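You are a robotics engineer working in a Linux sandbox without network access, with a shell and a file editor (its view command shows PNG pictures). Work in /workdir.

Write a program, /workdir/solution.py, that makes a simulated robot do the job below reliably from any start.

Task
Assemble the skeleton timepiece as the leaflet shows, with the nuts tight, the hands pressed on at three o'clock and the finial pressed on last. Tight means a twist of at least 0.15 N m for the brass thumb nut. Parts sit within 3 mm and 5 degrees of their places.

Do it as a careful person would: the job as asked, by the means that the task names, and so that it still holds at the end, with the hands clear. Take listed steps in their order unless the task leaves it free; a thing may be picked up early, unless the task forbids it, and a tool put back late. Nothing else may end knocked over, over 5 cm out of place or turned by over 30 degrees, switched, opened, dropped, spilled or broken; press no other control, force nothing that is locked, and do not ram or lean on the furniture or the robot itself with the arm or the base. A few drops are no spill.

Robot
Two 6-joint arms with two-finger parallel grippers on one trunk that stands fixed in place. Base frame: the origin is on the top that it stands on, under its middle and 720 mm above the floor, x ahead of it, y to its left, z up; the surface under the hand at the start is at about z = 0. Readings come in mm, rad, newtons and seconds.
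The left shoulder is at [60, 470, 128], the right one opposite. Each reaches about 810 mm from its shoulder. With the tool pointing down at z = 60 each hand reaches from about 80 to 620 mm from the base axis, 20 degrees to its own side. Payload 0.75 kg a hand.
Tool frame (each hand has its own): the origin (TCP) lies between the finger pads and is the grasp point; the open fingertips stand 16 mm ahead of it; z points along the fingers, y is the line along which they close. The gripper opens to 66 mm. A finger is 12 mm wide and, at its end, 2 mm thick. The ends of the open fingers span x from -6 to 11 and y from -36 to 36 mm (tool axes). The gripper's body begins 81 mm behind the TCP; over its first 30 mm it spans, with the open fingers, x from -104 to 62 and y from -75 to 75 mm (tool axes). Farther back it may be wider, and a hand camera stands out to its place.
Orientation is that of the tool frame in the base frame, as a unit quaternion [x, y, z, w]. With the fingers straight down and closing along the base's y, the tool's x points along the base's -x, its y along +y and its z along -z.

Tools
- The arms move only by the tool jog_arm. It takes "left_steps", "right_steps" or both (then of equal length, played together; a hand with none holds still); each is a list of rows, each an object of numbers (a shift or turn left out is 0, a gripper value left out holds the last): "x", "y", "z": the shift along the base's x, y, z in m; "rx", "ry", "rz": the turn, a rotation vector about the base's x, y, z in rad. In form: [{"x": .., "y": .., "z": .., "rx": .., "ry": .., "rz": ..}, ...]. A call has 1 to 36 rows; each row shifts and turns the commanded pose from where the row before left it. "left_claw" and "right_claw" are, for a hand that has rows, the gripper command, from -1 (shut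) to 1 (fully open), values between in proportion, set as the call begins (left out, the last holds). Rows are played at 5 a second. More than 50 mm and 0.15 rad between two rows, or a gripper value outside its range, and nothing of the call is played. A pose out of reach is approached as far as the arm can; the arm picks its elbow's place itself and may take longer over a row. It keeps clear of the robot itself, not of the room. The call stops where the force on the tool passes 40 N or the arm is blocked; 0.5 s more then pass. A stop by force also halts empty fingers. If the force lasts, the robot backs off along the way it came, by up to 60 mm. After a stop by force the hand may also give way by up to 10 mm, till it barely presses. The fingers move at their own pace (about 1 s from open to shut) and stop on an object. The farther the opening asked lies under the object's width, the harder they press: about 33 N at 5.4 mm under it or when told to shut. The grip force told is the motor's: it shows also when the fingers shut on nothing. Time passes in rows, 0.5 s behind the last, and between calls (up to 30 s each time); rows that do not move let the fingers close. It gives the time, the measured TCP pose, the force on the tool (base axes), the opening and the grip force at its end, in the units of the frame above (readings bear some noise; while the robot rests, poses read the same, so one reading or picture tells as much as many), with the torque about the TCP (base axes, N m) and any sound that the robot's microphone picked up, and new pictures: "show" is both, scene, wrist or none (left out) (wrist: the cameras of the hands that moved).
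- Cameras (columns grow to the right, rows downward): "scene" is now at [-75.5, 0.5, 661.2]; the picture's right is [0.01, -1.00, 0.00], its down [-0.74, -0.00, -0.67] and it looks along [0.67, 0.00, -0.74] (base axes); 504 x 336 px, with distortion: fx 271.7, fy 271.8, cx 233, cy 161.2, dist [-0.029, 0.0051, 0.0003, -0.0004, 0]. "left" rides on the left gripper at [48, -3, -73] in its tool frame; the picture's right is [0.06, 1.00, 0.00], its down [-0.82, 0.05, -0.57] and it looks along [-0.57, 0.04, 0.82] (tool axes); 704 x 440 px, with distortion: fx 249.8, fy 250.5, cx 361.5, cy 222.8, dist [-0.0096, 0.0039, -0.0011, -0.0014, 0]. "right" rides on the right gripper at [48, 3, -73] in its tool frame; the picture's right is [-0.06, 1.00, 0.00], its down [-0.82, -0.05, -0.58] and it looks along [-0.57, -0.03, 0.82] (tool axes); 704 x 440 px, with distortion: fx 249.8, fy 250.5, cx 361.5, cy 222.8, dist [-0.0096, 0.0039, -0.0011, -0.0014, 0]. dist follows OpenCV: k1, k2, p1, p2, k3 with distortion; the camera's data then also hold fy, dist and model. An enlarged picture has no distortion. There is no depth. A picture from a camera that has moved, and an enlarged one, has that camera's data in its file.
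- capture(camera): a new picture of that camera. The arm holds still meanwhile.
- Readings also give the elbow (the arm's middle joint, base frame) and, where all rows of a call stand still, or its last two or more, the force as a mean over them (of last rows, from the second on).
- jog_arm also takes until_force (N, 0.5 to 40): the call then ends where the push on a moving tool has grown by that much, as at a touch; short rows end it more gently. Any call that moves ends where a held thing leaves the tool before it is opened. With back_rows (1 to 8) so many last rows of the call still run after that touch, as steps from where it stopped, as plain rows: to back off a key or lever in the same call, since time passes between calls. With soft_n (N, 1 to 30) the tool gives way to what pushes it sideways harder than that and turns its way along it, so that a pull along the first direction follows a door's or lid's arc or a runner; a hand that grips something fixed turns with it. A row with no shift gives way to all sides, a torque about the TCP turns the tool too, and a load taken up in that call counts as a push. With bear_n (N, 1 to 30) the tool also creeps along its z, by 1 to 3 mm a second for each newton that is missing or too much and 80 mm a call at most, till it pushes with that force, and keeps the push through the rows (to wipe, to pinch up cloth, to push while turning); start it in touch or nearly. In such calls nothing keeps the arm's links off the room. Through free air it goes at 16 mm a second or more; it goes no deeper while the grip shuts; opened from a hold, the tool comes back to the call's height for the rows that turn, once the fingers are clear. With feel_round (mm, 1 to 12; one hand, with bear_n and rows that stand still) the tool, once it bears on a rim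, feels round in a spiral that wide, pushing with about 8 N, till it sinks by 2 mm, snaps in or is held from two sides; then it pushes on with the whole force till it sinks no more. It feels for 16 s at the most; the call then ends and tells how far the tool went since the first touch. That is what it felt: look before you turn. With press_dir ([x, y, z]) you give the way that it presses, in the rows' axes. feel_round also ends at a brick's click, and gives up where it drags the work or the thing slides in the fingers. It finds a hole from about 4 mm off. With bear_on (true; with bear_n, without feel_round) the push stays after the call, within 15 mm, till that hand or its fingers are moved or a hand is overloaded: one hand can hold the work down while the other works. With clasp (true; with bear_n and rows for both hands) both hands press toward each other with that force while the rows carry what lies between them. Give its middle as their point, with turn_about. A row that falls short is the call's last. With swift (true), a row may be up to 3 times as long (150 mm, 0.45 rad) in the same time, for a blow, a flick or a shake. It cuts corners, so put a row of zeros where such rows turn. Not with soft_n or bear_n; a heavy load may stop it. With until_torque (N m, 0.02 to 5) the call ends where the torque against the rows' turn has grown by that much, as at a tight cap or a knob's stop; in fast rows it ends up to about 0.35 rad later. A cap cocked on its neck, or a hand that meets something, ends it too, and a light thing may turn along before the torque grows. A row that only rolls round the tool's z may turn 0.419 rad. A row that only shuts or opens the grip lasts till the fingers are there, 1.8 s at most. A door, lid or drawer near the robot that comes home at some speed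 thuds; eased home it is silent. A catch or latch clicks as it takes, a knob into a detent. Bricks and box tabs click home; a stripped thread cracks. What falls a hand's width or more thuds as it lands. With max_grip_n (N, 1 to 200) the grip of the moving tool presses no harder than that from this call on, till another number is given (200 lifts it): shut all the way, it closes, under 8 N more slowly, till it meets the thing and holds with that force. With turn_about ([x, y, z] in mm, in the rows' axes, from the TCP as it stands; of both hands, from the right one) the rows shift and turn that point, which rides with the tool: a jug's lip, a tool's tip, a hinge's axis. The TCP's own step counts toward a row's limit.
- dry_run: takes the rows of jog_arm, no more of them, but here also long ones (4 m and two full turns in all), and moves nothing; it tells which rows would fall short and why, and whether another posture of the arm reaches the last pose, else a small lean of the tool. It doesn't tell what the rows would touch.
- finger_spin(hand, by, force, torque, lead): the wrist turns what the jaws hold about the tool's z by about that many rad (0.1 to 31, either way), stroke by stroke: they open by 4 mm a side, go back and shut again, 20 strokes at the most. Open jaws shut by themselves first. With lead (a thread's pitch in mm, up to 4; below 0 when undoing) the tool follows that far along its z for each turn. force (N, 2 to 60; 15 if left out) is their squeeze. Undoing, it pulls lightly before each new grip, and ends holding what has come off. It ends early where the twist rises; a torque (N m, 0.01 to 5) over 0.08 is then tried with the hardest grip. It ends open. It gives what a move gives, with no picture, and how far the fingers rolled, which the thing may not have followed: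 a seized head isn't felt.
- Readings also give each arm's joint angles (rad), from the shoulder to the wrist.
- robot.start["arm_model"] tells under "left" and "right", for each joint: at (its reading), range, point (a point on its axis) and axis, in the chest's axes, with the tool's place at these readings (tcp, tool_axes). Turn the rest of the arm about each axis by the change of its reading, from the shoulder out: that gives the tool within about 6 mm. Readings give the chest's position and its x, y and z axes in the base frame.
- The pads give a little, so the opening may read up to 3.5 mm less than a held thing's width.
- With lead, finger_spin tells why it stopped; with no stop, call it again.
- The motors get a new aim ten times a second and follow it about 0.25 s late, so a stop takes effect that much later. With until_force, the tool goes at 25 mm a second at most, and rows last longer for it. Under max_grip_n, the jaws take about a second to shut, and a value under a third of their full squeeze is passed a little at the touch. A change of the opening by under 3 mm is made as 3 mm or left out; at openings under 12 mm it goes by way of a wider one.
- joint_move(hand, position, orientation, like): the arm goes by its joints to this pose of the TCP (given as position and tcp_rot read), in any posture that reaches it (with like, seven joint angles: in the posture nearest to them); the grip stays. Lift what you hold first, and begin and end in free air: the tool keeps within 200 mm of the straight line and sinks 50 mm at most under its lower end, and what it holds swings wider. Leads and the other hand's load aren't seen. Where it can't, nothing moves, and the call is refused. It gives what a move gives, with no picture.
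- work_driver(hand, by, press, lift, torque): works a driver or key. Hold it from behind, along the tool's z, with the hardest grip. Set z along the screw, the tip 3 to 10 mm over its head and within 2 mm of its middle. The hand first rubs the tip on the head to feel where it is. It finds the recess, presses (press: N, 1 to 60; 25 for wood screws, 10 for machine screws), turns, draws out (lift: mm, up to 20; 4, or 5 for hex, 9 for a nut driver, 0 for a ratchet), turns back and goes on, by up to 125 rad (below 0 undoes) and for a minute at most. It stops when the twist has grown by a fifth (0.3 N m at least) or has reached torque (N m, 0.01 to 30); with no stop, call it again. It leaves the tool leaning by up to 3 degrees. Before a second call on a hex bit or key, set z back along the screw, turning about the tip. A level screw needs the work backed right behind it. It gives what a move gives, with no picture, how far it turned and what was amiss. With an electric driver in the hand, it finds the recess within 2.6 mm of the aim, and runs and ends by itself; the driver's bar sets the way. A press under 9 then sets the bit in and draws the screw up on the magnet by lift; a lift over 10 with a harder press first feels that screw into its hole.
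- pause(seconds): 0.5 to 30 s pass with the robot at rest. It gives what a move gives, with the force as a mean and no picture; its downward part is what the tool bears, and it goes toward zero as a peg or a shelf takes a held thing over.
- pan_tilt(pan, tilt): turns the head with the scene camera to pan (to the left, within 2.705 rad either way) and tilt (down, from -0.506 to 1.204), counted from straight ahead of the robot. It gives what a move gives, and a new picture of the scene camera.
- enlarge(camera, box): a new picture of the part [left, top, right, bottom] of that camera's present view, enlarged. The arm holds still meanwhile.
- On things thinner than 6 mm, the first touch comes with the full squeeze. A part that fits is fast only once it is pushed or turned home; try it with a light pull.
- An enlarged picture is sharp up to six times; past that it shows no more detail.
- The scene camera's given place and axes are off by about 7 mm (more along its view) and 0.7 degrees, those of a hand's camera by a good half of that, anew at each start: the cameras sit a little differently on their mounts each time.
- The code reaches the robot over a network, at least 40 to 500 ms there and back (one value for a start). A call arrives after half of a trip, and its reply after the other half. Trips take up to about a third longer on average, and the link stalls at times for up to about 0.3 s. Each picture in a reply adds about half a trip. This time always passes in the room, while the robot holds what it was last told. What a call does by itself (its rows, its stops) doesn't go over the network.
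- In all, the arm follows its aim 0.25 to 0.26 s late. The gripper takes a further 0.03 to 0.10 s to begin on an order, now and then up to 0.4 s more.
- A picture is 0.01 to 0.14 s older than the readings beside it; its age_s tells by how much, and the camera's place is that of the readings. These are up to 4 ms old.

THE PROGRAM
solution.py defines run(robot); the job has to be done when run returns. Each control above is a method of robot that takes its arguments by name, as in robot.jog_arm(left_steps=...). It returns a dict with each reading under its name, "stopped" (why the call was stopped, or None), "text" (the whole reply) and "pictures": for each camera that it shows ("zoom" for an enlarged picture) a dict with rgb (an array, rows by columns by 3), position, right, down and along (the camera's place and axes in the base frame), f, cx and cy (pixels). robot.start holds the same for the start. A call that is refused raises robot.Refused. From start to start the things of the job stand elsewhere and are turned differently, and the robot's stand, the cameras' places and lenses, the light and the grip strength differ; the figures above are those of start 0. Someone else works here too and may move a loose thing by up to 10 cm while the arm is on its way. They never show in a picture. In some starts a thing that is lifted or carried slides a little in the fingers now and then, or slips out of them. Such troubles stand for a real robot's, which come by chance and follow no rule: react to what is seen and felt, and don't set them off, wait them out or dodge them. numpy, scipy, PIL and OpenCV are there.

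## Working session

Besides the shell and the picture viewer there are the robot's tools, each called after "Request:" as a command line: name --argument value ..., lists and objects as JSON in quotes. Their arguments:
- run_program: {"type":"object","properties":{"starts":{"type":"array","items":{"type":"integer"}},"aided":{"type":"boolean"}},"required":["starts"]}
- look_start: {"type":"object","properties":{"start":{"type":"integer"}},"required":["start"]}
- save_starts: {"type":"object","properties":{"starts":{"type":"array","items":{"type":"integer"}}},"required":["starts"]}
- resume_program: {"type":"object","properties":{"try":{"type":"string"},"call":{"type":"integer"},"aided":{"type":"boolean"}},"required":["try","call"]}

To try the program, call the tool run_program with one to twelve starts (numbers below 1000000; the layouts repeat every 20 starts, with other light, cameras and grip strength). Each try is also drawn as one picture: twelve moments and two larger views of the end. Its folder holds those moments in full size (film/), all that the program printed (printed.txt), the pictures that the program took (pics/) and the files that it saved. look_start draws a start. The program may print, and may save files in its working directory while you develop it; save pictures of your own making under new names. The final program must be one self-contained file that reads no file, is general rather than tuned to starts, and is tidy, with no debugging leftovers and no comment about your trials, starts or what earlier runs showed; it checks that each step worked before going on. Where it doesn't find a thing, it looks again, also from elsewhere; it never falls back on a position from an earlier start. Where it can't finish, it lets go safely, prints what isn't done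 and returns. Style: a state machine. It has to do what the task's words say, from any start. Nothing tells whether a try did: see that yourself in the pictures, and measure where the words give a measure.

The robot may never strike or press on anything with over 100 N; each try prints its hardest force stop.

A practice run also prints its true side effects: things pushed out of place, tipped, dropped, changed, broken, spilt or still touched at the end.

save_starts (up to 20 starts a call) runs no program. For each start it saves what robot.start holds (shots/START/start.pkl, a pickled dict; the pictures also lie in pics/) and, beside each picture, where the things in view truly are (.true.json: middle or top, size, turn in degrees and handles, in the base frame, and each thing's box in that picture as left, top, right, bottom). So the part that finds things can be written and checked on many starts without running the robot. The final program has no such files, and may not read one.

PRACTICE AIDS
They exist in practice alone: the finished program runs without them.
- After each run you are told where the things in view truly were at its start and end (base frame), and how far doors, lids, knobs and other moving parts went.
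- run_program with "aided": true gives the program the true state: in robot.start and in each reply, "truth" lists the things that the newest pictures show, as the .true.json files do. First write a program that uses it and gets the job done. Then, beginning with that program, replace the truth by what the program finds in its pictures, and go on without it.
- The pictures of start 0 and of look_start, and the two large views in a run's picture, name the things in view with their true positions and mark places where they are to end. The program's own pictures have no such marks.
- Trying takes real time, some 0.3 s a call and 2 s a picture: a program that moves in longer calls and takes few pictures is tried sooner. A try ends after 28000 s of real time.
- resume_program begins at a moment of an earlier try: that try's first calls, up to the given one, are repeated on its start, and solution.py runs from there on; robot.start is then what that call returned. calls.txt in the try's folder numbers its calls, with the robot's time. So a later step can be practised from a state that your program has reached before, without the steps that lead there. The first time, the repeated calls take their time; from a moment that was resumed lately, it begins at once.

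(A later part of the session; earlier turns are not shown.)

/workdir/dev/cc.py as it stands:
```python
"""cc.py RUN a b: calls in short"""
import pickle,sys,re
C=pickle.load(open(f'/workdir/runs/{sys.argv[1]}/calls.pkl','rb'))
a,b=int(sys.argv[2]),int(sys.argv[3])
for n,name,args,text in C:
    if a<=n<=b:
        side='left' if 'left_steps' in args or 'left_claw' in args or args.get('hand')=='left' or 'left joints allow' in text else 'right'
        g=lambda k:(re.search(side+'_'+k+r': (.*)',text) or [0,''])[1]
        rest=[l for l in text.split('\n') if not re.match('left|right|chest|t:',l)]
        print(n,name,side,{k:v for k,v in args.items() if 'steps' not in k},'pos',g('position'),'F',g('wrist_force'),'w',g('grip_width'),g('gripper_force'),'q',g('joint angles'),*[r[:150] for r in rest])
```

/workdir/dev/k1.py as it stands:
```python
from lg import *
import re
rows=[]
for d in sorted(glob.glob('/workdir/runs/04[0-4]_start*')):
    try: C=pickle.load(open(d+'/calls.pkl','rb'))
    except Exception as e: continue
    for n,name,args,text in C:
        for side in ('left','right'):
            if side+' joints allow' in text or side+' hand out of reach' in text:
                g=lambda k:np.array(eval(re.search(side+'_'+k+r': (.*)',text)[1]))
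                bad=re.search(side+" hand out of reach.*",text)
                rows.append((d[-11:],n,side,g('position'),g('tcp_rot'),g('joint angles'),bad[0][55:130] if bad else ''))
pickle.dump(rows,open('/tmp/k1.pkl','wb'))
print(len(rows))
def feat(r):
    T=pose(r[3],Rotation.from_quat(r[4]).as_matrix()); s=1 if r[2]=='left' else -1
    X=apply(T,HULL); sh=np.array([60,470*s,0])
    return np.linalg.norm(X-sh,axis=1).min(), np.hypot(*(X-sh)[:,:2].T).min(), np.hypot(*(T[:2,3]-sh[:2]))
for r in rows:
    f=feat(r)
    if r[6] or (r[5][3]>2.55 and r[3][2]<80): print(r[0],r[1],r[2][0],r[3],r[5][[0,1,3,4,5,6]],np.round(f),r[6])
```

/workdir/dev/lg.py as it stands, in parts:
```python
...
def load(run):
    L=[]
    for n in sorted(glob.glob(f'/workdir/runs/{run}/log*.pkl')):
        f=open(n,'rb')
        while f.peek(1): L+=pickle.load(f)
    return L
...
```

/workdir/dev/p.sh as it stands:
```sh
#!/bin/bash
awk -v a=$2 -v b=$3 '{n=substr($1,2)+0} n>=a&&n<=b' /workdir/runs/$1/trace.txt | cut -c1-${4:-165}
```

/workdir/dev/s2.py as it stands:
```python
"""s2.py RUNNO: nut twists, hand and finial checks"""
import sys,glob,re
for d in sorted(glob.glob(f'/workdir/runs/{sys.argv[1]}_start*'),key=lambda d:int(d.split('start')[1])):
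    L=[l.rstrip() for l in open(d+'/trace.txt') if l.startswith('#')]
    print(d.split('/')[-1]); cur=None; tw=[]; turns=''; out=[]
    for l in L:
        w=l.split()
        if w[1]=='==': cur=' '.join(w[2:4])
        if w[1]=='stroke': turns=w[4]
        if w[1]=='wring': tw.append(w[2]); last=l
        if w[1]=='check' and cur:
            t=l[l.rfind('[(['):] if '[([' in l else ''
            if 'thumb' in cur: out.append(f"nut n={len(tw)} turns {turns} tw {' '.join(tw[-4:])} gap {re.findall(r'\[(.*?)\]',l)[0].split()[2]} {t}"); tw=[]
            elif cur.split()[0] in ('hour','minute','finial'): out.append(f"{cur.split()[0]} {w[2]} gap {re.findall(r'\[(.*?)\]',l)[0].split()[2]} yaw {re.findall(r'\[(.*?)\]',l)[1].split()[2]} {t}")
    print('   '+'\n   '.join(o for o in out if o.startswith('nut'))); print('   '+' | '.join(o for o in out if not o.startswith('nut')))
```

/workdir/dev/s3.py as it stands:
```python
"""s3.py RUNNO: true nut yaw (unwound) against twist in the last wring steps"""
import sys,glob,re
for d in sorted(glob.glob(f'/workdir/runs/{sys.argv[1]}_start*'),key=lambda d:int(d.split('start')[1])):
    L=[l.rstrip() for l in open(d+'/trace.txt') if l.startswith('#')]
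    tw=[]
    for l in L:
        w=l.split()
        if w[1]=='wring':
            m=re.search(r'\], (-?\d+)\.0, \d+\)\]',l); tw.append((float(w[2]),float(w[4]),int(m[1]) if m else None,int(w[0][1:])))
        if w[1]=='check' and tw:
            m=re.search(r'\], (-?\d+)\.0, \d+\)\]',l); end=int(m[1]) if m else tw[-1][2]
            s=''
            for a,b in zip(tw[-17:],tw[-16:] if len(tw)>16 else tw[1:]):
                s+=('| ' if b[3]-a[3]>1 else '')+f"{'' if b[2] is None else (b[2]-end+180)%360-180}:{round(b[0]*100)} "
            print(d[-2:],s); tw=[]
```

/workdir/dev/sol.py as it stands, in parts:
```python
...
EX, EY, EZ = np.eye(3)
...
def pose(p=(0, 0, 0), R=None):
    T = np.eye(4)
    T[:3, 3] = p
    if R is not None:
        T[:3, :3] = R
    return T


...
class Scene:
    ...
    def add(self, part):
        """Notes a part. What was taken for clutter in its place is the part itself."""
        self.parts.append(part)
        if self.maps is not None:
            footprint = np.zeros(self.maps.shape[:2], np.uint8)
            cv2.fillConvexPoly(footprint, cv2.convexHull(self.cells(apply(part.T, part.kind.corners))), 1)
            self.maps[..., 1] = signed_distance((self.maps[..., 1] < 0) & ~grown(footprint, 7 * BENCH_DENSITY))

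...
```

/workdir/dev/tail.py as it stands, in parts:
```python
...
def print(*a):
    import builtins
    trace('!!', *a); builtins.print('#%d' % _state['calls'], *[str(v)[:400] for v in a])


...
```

```bash
cd /workdir; sh dev/p.sh 045_start55 452 482 110 | grep -v plate | tail -14; echo; sh dev/p.sh 045_start58 456 500 130 | grep -v reach; (cd dev; python cc.py 045_start58 468 468; python cc.py 045_start58 482 482; python cc.py 045_start58 497 499)| cut -c1-260; echo; sh dev/p.sh 045_start58 580 715 105 | grep -v "plate\|reach\|held" | sed 's/ tilt//' | cut -c1-100
```

```text
#453 offset [2. 0.7 5.6] tilt [0.1 0. 0.7] [2. 1.3 -0.8]
#455 offset [-0.3 -0.6 5.5] tilt [-0.4 0.5 1.1] [-2.4 -1.9 -2.4]
#457 offset [-0.8 -0.4 -8.4] tilt [-1.1 1.8 1.1] [-5.4 -4.6 0. ]
#459 offset [0.3 0.3 -9.7] tilt [0.6 -0.2 0. ] [5.4 1.3 6.1]
#461 offset [0.4 0.4 -9.8] tilt [0.5 0.1 -0.1] [4.5 1.6 5.9]
#463 offset [0.5 0.4 -9.6] tilt [0.7 -0.1 -0.5] [4.9 2.3 5.2]
#465 offset [0.4 0.4 -9.7] tilt [0.5 0.1 -0.2] [5.5 3.4 5.3]
#465 !! step 9, seat: the part hangs on its stud
#480 check 0.89 [2.2 -0.3 -1.6] [0.1 -0.5 0. ] [([396.0, -56.0, 59.0], 148.0, 0)]
#481 == steel bell right final cost 7.94 pitch 20 h 7.00 from [478.9 -221.4 20. ] 0 to [455.6 -1.1 69. ] 0

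#457 offset [-0. 0.1 -20.2] tilt [-0. -0.5 0.1] [6. -7.2 0.2]
#459 plate 0.56 137 [-0.1 0. 0.1] [0.7 0.1 0.4]
#459 offset [0.2 0.5 -62.8] tilt [0.2 -0.1 0. ] [-0.4 -1.1 4.1]
#463 plate 0.58 75 [0.4 -0.1 0.7] [0.7 0.2 0.4]
#463 check 0.93 [0.4 -0.4 -0.6] [0.4 0.5 0. ] [([346.0, 118.0, 59.0], -13.0, 0)]
#464 == brass pillar left relay cost 9.01 pitch -40 h 17.00 from [175.4 382.6 32.5] 0 to [240. -180. 10.] 0
#467 find 0.91 [173.8 380.6 10.3] [-1.6 -2. 0.3] 0.34
#468 !! step 9, pick: the arm fell short of its way
#476 == brass pillar left relay cost 9.38 pitch -40 h 17.00 from [174.5 382.4 32.5] 0 to [240. -180. 10.] 0
#479 find 0.86 [173.5 383.7 9.4] [-1. 1.3 -0.6] 0.46
#481 find 0.84 [173.7 383.8 9.9] [0.2 0.1 0.5] 0.42
#482 !! step 9, pick: the arm fell short of its way
#490 == brass pillar left relay cost 10.78 pitch -40 h 17.00 from [174.5 382.3 32.5] 0 to [240. -180. 10.] 0
#493 find 0.87 [174.5 382.3 9.7] [0. -0. -0.3] 0.28
#495 find 0.81 [174.5 382.2 9.8] [-0.1 -0.1 0.1] 0.28
#499 shut 12.70 14 [-0.2 0.1 -0.2] [1.3 -0.3 2.1]
468 jog_arm left {} pos [161.7, 372.6, 72.9] F [1.1, -0.7, 3.0] w 27.0 0.0 q [1.389, -0.237, 0.0, 2.557, -0.435, 1.379, -0.585]
482 jog_arm left {} pos [185.1, 384.2, 50.5] F [-0.1, 1.0, 1.9] w 27.0 0.1 q [-0.059, -0.136, 0.0, 2.583, 0.508, 1.271, 0.415]
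497 jog_arm left {} pos [179.1, 369.7, 36.0] F [0.3, -0.8, -1.3] w 27.0 0.0 q [0.621, 0.103, 0.0, 2.344, 0.063, 1.384, -0.019]
498 jog_arm left {} pos [178.6, 370.6, 34.4] F [-1.1, 0.8, 1.9] w 27.0 0.0 q [0.621, 0.113, 0.0, 2.344, 0.061, 1.384, -0.021]
499 jog_arm left {'max_grip_n': 200, 'left_claw': -1.0} pos [178.8, 370.4, 34.2] F [1.3, -0.3, 2.1] w 12.7 26.0 q [0.621, 0.113, 0.0, 2.344, 0.061, 1.382, -0.021]

#583 find 0.94 [231.8 0.9 17.9] [-1.9 -0.1 -1.6] 0.71
#585 find 0.95 [231.4 1.6 18.6] [-0.4 0.7 0.7] 0.44
#592 shut 19.80 20 [-1. 0.7 -0.8] [1.3 -3.6 0.8]
#597 offset [-6.1 -2.1 23.4] [0.1 -0. -0.7] [1.1 -1.2 2. ]
#599 offset [-0.2 -0.4 7.9] [-0.2 0.1 0.1] [-0.6 -0.8 0.9]
#601 offset [0.9 -0.3 -0.1] [10.3 0.5 -0.2] [-4.1 5.5 0.9]
#601 stir
#603 offset [-0.5 -3.1 -1.1] [13.6 0.4 -0.3] [1.9 -3.3 6.1]
#603 blocked; bias [0. -0.3 -0.7]
#605 offset [-1.7 -2.6 3. ] [13.5 0.6 -0.3] [1.6 -5.1 -9.2]
#605 slid 11.38 [-0.1 0.8 0.3] 0.36
#607 offset [3.1 3.2 7. ] [0.4 -0.1 0.3] [8.8 -11.9 -1.2]
#609 offset [1. 0.9 6.6] [-0.3 0.3 -0.5] [6.9 -8.1 -2.5]
#611 offset [1.1 1. 6.8] [-0.4 0.4 -0.5] [5.8 -8.2 -3.5]
#613 offset [0.8 1. 7. ] [-0.5 0.3 -0.6] [7.3 -8.3 -2.2]
#615 offset [-0.4 0. 6.2] [-0.8 0.4 -0.8] [5. -6.7 -1. ]
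#617 offset [-1.4 0.5 -4.3] [0.2 1.2 -0.9] [-3.4 5.9 -3.2]
#617 stir
#619 offset [-2.4 -0.2 -8.6] [0.6 1.5 -1.2] [-1.4 1.7 -1.6]
#621 offset [-2.4 -0.1 5.9] [0.1 0.4 -0.1] [9. -10.2 -2.7]
#623 offset [-0.4 -0.1 5.4] [0.4 -0.1 0.1] [3.1 -4.8 -2.9]
#625 offset [-1.1 0.1 -5.2] [0.9 0.5 0.1] [-5.3 6.6 -3.5]
#627 offset [-0.8 -0.3 -36.7] [0.1 -0.5 -0. ] [4.3 -6.3 1.2]
#629 offset [-0.9 -0.4 -36.8] [0.2 -0.5 -0.1] [-4.9 6.7 4.5]
#632 offset [-0.9 -0.5 -36.8] [0.1 -0.2 -0. ] [3. -1.4 3.2]
#635 offset [-1.1 -1.8 -36.8] [0.3 -0.4 -0.1] [3.9 -3.4 5.4]
#638 offset [-0.9 -3.1 -36.7] [0.5 -0.7 -0.1] [3.9 -3.2 6.8]
#644 check 0.72 [-1.3 1. 12.9] [-0. -2.8 -0.5] [([347.0, 5.0, 93.0], -90.0, 0)]
#648 find 0.21 [368.6 -0.4 81.7] [15.8 -3.7 -4. ] 2.08
#648 !! step 11, regrip: it is not where it was
#654 check 0.93 [0. -0.5 8.1] [-0.3 1.4 -0.4] [([347.0, 5.0, 93.0], -90.0, 0)]
#658 find 0.90 [346.9 5.6 87.8] [-0.7 -0.9 -1.2] 1.16
#660 find 0.91 [347.4 7. 87.3] [0.6 1.5 -0.5] 1.15
#667 shut 19.80 20 [0.3 -0.1 1.2] [-2.1 2.6 0.2]
#668 offset [0.1 2.1 -36.9] [-0.4 1.3 -0.3] [-2.1 2.6 0.2]
#670 offset [0.7 -0.3 -36.4] [0.1 -0.1 -0.2] [2.7 -2.1 11.9]
#672 offset [0.7 -0.5 -36.5] [-0.1 -0.1 -0.2] [-0.3 2. 9.7]
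#675 offset [0.8 -0.9 -36.8] [-0.2 -0.4 -0.2] [5. -5. 7.8]
#678 offset [0.8 -1.1 -37.1] [-0.2 -0.5 -0.1] [5. -5.9 9.6]
#681 offset [0.7 -1.1 -37.3] [-0.3 -0.5 -0.1] [4.4 -5. 10.4]
#687 check 0.89 [1.9 -0.2 6.8] [0.2 -0.9 0.2] [([347.0, 4.0, 93.0], -90.0, 1)]
#691 find 0.91 [347.6 5.2 87.1] [-3. -2.6 -1.7] 1.00
#693 find 0.91 [347.9 5.3 87. ] [0.2 0.1 -0.1] 0.93
#700 shut 19.80 20 [-0.2 0.3 0.3] [-1. 0.8 0.6]
#701 offset [0.8 -0.5 -36.8] [0. -0.7 -0.4] [-1. 0.8 0.6]
#703 offset [0.7 -0.7 -36.6] [-0. -0.7 -0.2] [2.9 -5.9 7.6]
#705 offset [0.8 -0.8 -36.7] [-0.1 -0.5 -0.2] [-5.6 7.6 8. ]
#708 offset [0.8 -1. -36.5] [0. -0.4 -0.2] [6.3 -6.2 8.8]
#711 offset [0.7 -0.8 -36.6] [-0.1 -0.3 -0.2] [4.7 -5.8 9.9]
#714 offset [0.2 -0.2 -44.7] [-0.1 -0.1 -0.3] [6.4 -9.2 4.7]
```

```bash
cd /workdir/dev && sed -i 's/04\[0-4\]_start/04[0-9]_start/' k1.py && python k1.py >/dev/null; cat > k3.py <<'E'
from lg import *
rows=pickle.load(open('/tmp/k1.pkl','rb'))
R=[r for r in rows if np.hypot(r[3][0]-60,abs(r[3][1])-470)<320]
fail=[r for r in R if 'body' in r[6] and not (r[0]=='040_start13' and r[1]==278)]
seen=set(); F=[]
for r in fail:
    k=(r[0],r[1]//14)
    if k not in seen: seen.add(k); F.append(r)
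ok=[r for r in R if not r[6] and r[0]!='040_start13' and not any(r[0]==f[0] and 0<=r[1]-f[1]<3 for f in fail)]
print(len(F),len(ok)); 
def poses(rs):
    Ts=np.array([pose(r[3],Rotation.from_quat(r[4]).as_matrix()) for r in rs]); s=np.array([1 if r[2]=='left' else -1 for r in rs])
    sh=np.c_[60+0*s,470*s,128+0*s]; q=np.array([r[5] for r in rs])
    waist=-s*q[:,0]; up=q[:,1]+0.197
    el=sh+306*np.c_[np.sin(up)*np.cos(waist),np.sin(up)*np.sin(waist),np.cos(up)]
    return Ts,sh,el
def seg(X,A,B):
    d=B-A; t=np.clip(((X-A)*d).sum(-1)/(d*d).sum(-1),0,1); return np.linalg.norm(X-A-t[...,None]*d,axis=-1)
res=[]
PF,PO=poses(F),poses(ok)
for p in product((-100,-60,-30,0,30,60),(0,40,75),(0,-40,-81,-110,-140,-170,-200,-230,-260)):
    for name in ('z0','z40','z80','z128','base','upper'):
        out=[]
        for Ts,sh,el in (PF,PO):
            ds=[]
            for sy in (1,-1):
                X=Ts[:,:3,:3]@(np.array(p)*[1,sy,1])+Ts[:,:3,3]
                ds.append(seg(X,sh,el) if name=='upper' else seg(X,sh*[1,1,0],sh) if name=='base' else np.linalg.norm(X-sh*[1,1,0]-EZ*int(name[1:]),axis=1))
            out.append(np.minimum(*ds))
        f,o=out; res.append(((o<f.max()).sum(),p,name,f.round(),o.min().round()))
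for r in sorted(res,key=lambda r:r[0])[:10]: print(r)
for r in F: print(r[0],r[1])
E
python k3.py; cd ..; sh dev/p.sh 045_start72 1040 1100 130 | grep -v "plate\|offset" | head -30; sh dev/p.sh 045_start73 392 460 130 | grep -v "offset" | head -40
```

```text
8 3133
(np.int64(1), (60, 75, -200), 'upper', array([111., 109., 122., 123., 115., 127., 129., 121.]), np.float64(123.0))
(np.int64(2), (-30, 0, -110), 'z40', array([168., 167., 202., 198., 199., 201., 208., 204.]), np.float64(204.0))
(np.int64(2), (-30, 0, -140), 'z40', array([186., 185., 216., 213., 219., 223., 232., 224.]), np.float64(227.0))
(np.int64(2), (-30, 40, -110), 'z40', array([145., 144., 183., 179., 171., 174., 184., 176.]), np.float64(179.0))
(np.int64(2), (0, 40, -81), 'z40', array([151., 150., 147., 143., 149., 152., 159., 150.]), np.float64(156.0))
(np.int64(2), (0, 40, -110), 'z40', array([165., 164., 160., 157., 170., 174., 183., 170.]), np.float64(179.0))
(np.int64(2), (0, 40, -140), 'z40', array([183., 182., 178., 176., 194., 199., 209., 194.]), np.float64(205.0))
(np.int64(2), (0, 75, -81), 'z40', array([138., 137., 133., 129., 126., 131., 140., 126.]), np.float64(136.0))
(np.int64(3), (0, 0, -40), 'z40', array([163., 162., 161., 156., 161., 160., 162., 162.]), np.float64(161.0))
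(np.int64(3), (0, 0, -81), 'z40', array([173., 172., 170., 166., 180., 182., 186., 181.]), np.float64(181.0))
040_start13 236
040_start13 238
040_start13 439
040_start13 448
044_start38 432
044_start38 446
045_start58 468
045_start58 482
#1040 reach 0 0 [-0.1 -0.4 1.9] 1.30
#1041 shut 20.40 23.00 [-1. 0.2 -1.7] [-10.3 -8.6 -0.2]
#1042 wring 0.13 step 0.19 [11.6 9.1 1.5] 20.40 [([456.0, 0.0, 94.0], 36.0, 0)]
#1043 wring 0.16 step 0.02 [12.2 8.3 0.6] 20.40 [([456.0, 0.0, 94.0], 35.0, 0)]
#1044 wring 0.14 step 0.02 [11.5 7.1 0.9] 20.40 [([456.0, 0.0, 94.0], 34.0, 0)]
#1045 wring 0.14 step 0.02 [12.1 7.2 0.6] 20.40 [([456.0, 0.0, 94.0], 33.0, 0)]
#1046 wring 0.11 step 0.02 [12.2 8.3 0.3] 20.40 [([456.0, 0.0, 94.0], 32.0, 0)]
#1047 wring 0.15 step 0.02 [12.4 8. 0. ] 20.40 [([456.0, 0.0, 94.0], 31.0, 0)]
#1048 wring 0.19 step 0.02 [11.4 6.8 1. ] 20.40 [([456.0, 0.0, 94.0], 30.0, 0)]
#1049 wring 0.36 step 0.02 [11. 8.4 0.5] 20.70 [([456.0, 0.0, 94.0], 30.0, 0)]
#1053 check 1.10 [0.4 -0.7 -1.5] [0.2 0.2 -0. ] [([456.0, 0.0, 94.0], 30.0, 0)]
#1054 == clock face right relay cost 1.72 pitch 0 h 7.33 from [388.2 -228.2 18.4] 10 to [280. 50. 10.] 0
#1057 find 0.94 [386.2 -227.3 9.6] [-2.6 -0.1 -2.2] 9.44
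#1059 find 0.93 [385.4 -226.4 9.9] [-0.7 0.9 0.3] 9.21
#1060 !! step 15, pick: the fingers were stopped on their way down
#1071 hunch clock face [387.2 -228.5 17.4] 9.35 0.81 0.77 [([388.0, -226.0, 18.0], -119.0, 9)]
#1071 == clock face right relay cost 2.86 pitch 0 h 9.67 from [387.2 -228.5 17.4] 9 to [280. 50. 10.] 0
#1074 find 0.94 [384.8 -227.1 9.7] [-2.9 0.5 -1.1] 8.92
#1076 find 0.94 [384.2 -226.4 9.5] [-0.6 0.6 -0.2] 8.95
#1079 reach 0 0.60 [-0.2 -1.1 1.3] 2.09
#1080 reach 0 0.60 [-0.3 -0.4 1.6] 0.72
#1081 reach 0 0 [2.1 0.9 1.7] 3.04
#1082 shut 50.70 56 [0.4 1.1 -1.1] [-4.1 -2.2 2. ]
#1084 held 0.93 pad [0.2 -0.1 -1.1] turn [0.3 0.4 0. ] opening 50.70
#1093 == clock face left final cost 1.82 pitch 0 h 7.33 from [280. 50. 16.7] 0 to [394.9 85.5 85. ] 0
#1097 find 0.94 [282.8 54.1 8.7] [2.8 4.1 -1.3] 0.13
#1099 find 0.93 [283.1 54.5 8.7] [0.3 0.3 -0. ] 0.09
#395 held 0.79 pad [0.3 -0. -0.6] turn [0.1 -0.8 -0.1] opening 9.90
#403 check 0.84 [-0.3 0.7 0.5] [-0.5 0.1 0.2] [([396.0, -73.0, 58.0], -90.0, 0)]
#404 == bell stem right final cost 0.96 pitch 10 h 17.00 from [375. -184.9 35. ] 0 to [458.1 -47.5 36. ] 0
#408 find 0.86 [375.7 -185.4 9.4] [0.7 -0.6 -0.7] 0.02
#410 find 0.80 [375.6 -185.3 9.5] [-0.1 0.1 0.2] 0.03
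#413 reach 0 0.60 [0. -1.9 0.6] -0.55
#414 reach 0 0.60 [0.9 1. 0.8] -0.87
#415 reach 0 0 [-1.2 0.3 0.3] -1.06
#416 shut 15.00 16 [0.6 0.2 -0.4] [3. 2.3 0.4]
#418 held 0.44 pad [2.1 0.5 5.4] turn [0.5 -4.5 -0.1] opening 14.30
#418 !! step 7, pick: the part is not seen in the fingers
#420 held 0.39 pad [2.9 0.7 6.2] turn [0.3 -3.5 -0.1] opening 14.30
#423 held 0.45 pad [-0.2 0.7 -2. ] turn [0.1 4.2 -0. ] opening 14.30
#429 == bell stem right final cost 1.24 pitch 10 h 17.00 from [375.6 -185.3 34.5] 0 to [458.1 -47.5 36. ] 0
#432 find 0.91 [377.2 -184.3 9.3] [1.6 1. -0.2] 0.13
#434 find 0.90 [377.2 -184. 9.6] [0. 0.3 0.2] 0.10
#437 shut 14.30 16 [-0.5 -0.7 0.2] [-1. -1.3 4.1]
#442 plate 0.95 330 [-0.2 -1. -0.9] [-0. 0. 0.5]
```

```bash
cd /workdir; ls; wc -l src/*
```

```text
dev
pics
runs
shots
solution.py
src
start0
view
    95 src/a_geometry.py
   165 src/b_shapes.py
   197 src/c_picture.py
   169 src/d_parts.py
   295 src/e_search.py
   353 src/f_arm.py
    82 src/g_plate.py
   124 src/h_scene.py
   155 src/i_grasp.py
   219 src/j_scout.py
   469 src/k_handle.py
   113 src/l_fasten.py
   223 src/z_job.py
  2659 total
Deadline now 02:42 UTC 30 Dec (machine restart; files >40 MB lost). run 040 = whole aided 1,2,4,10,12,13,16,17
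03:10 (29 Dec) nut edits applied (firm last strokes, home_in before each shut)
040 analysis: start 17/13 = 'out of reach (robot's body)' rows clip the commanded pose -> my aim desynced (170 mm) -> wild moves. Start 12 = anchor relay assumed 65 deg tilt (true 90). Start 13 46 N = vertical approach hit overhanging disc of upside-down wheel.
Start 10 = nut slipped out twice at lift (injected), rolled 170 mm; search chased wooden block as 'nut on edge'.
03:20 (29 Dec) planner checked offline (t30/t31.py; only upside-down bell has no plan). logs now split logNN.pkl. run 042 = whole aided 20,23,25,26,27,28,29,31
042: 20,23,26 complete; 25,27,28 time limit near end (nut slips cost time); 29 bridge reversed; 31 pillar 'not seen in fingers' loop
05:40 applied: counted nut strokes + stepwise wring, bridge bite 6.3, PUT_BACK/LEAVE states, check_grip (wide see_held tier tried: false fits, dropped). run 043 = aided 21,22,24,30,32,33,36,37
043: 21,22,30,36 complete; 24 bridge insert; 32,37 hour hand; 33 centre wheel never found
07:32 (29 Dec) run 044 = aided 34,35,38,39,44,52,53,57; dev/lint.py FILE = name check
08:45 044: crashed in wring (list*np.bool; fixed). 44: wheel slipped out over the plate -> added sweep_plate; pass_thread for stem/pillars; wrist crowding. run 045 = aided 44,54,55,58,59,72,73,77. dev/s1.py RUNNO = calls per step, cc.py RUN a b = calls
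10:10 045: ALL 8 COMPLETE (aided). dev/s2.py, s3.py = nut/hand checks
```

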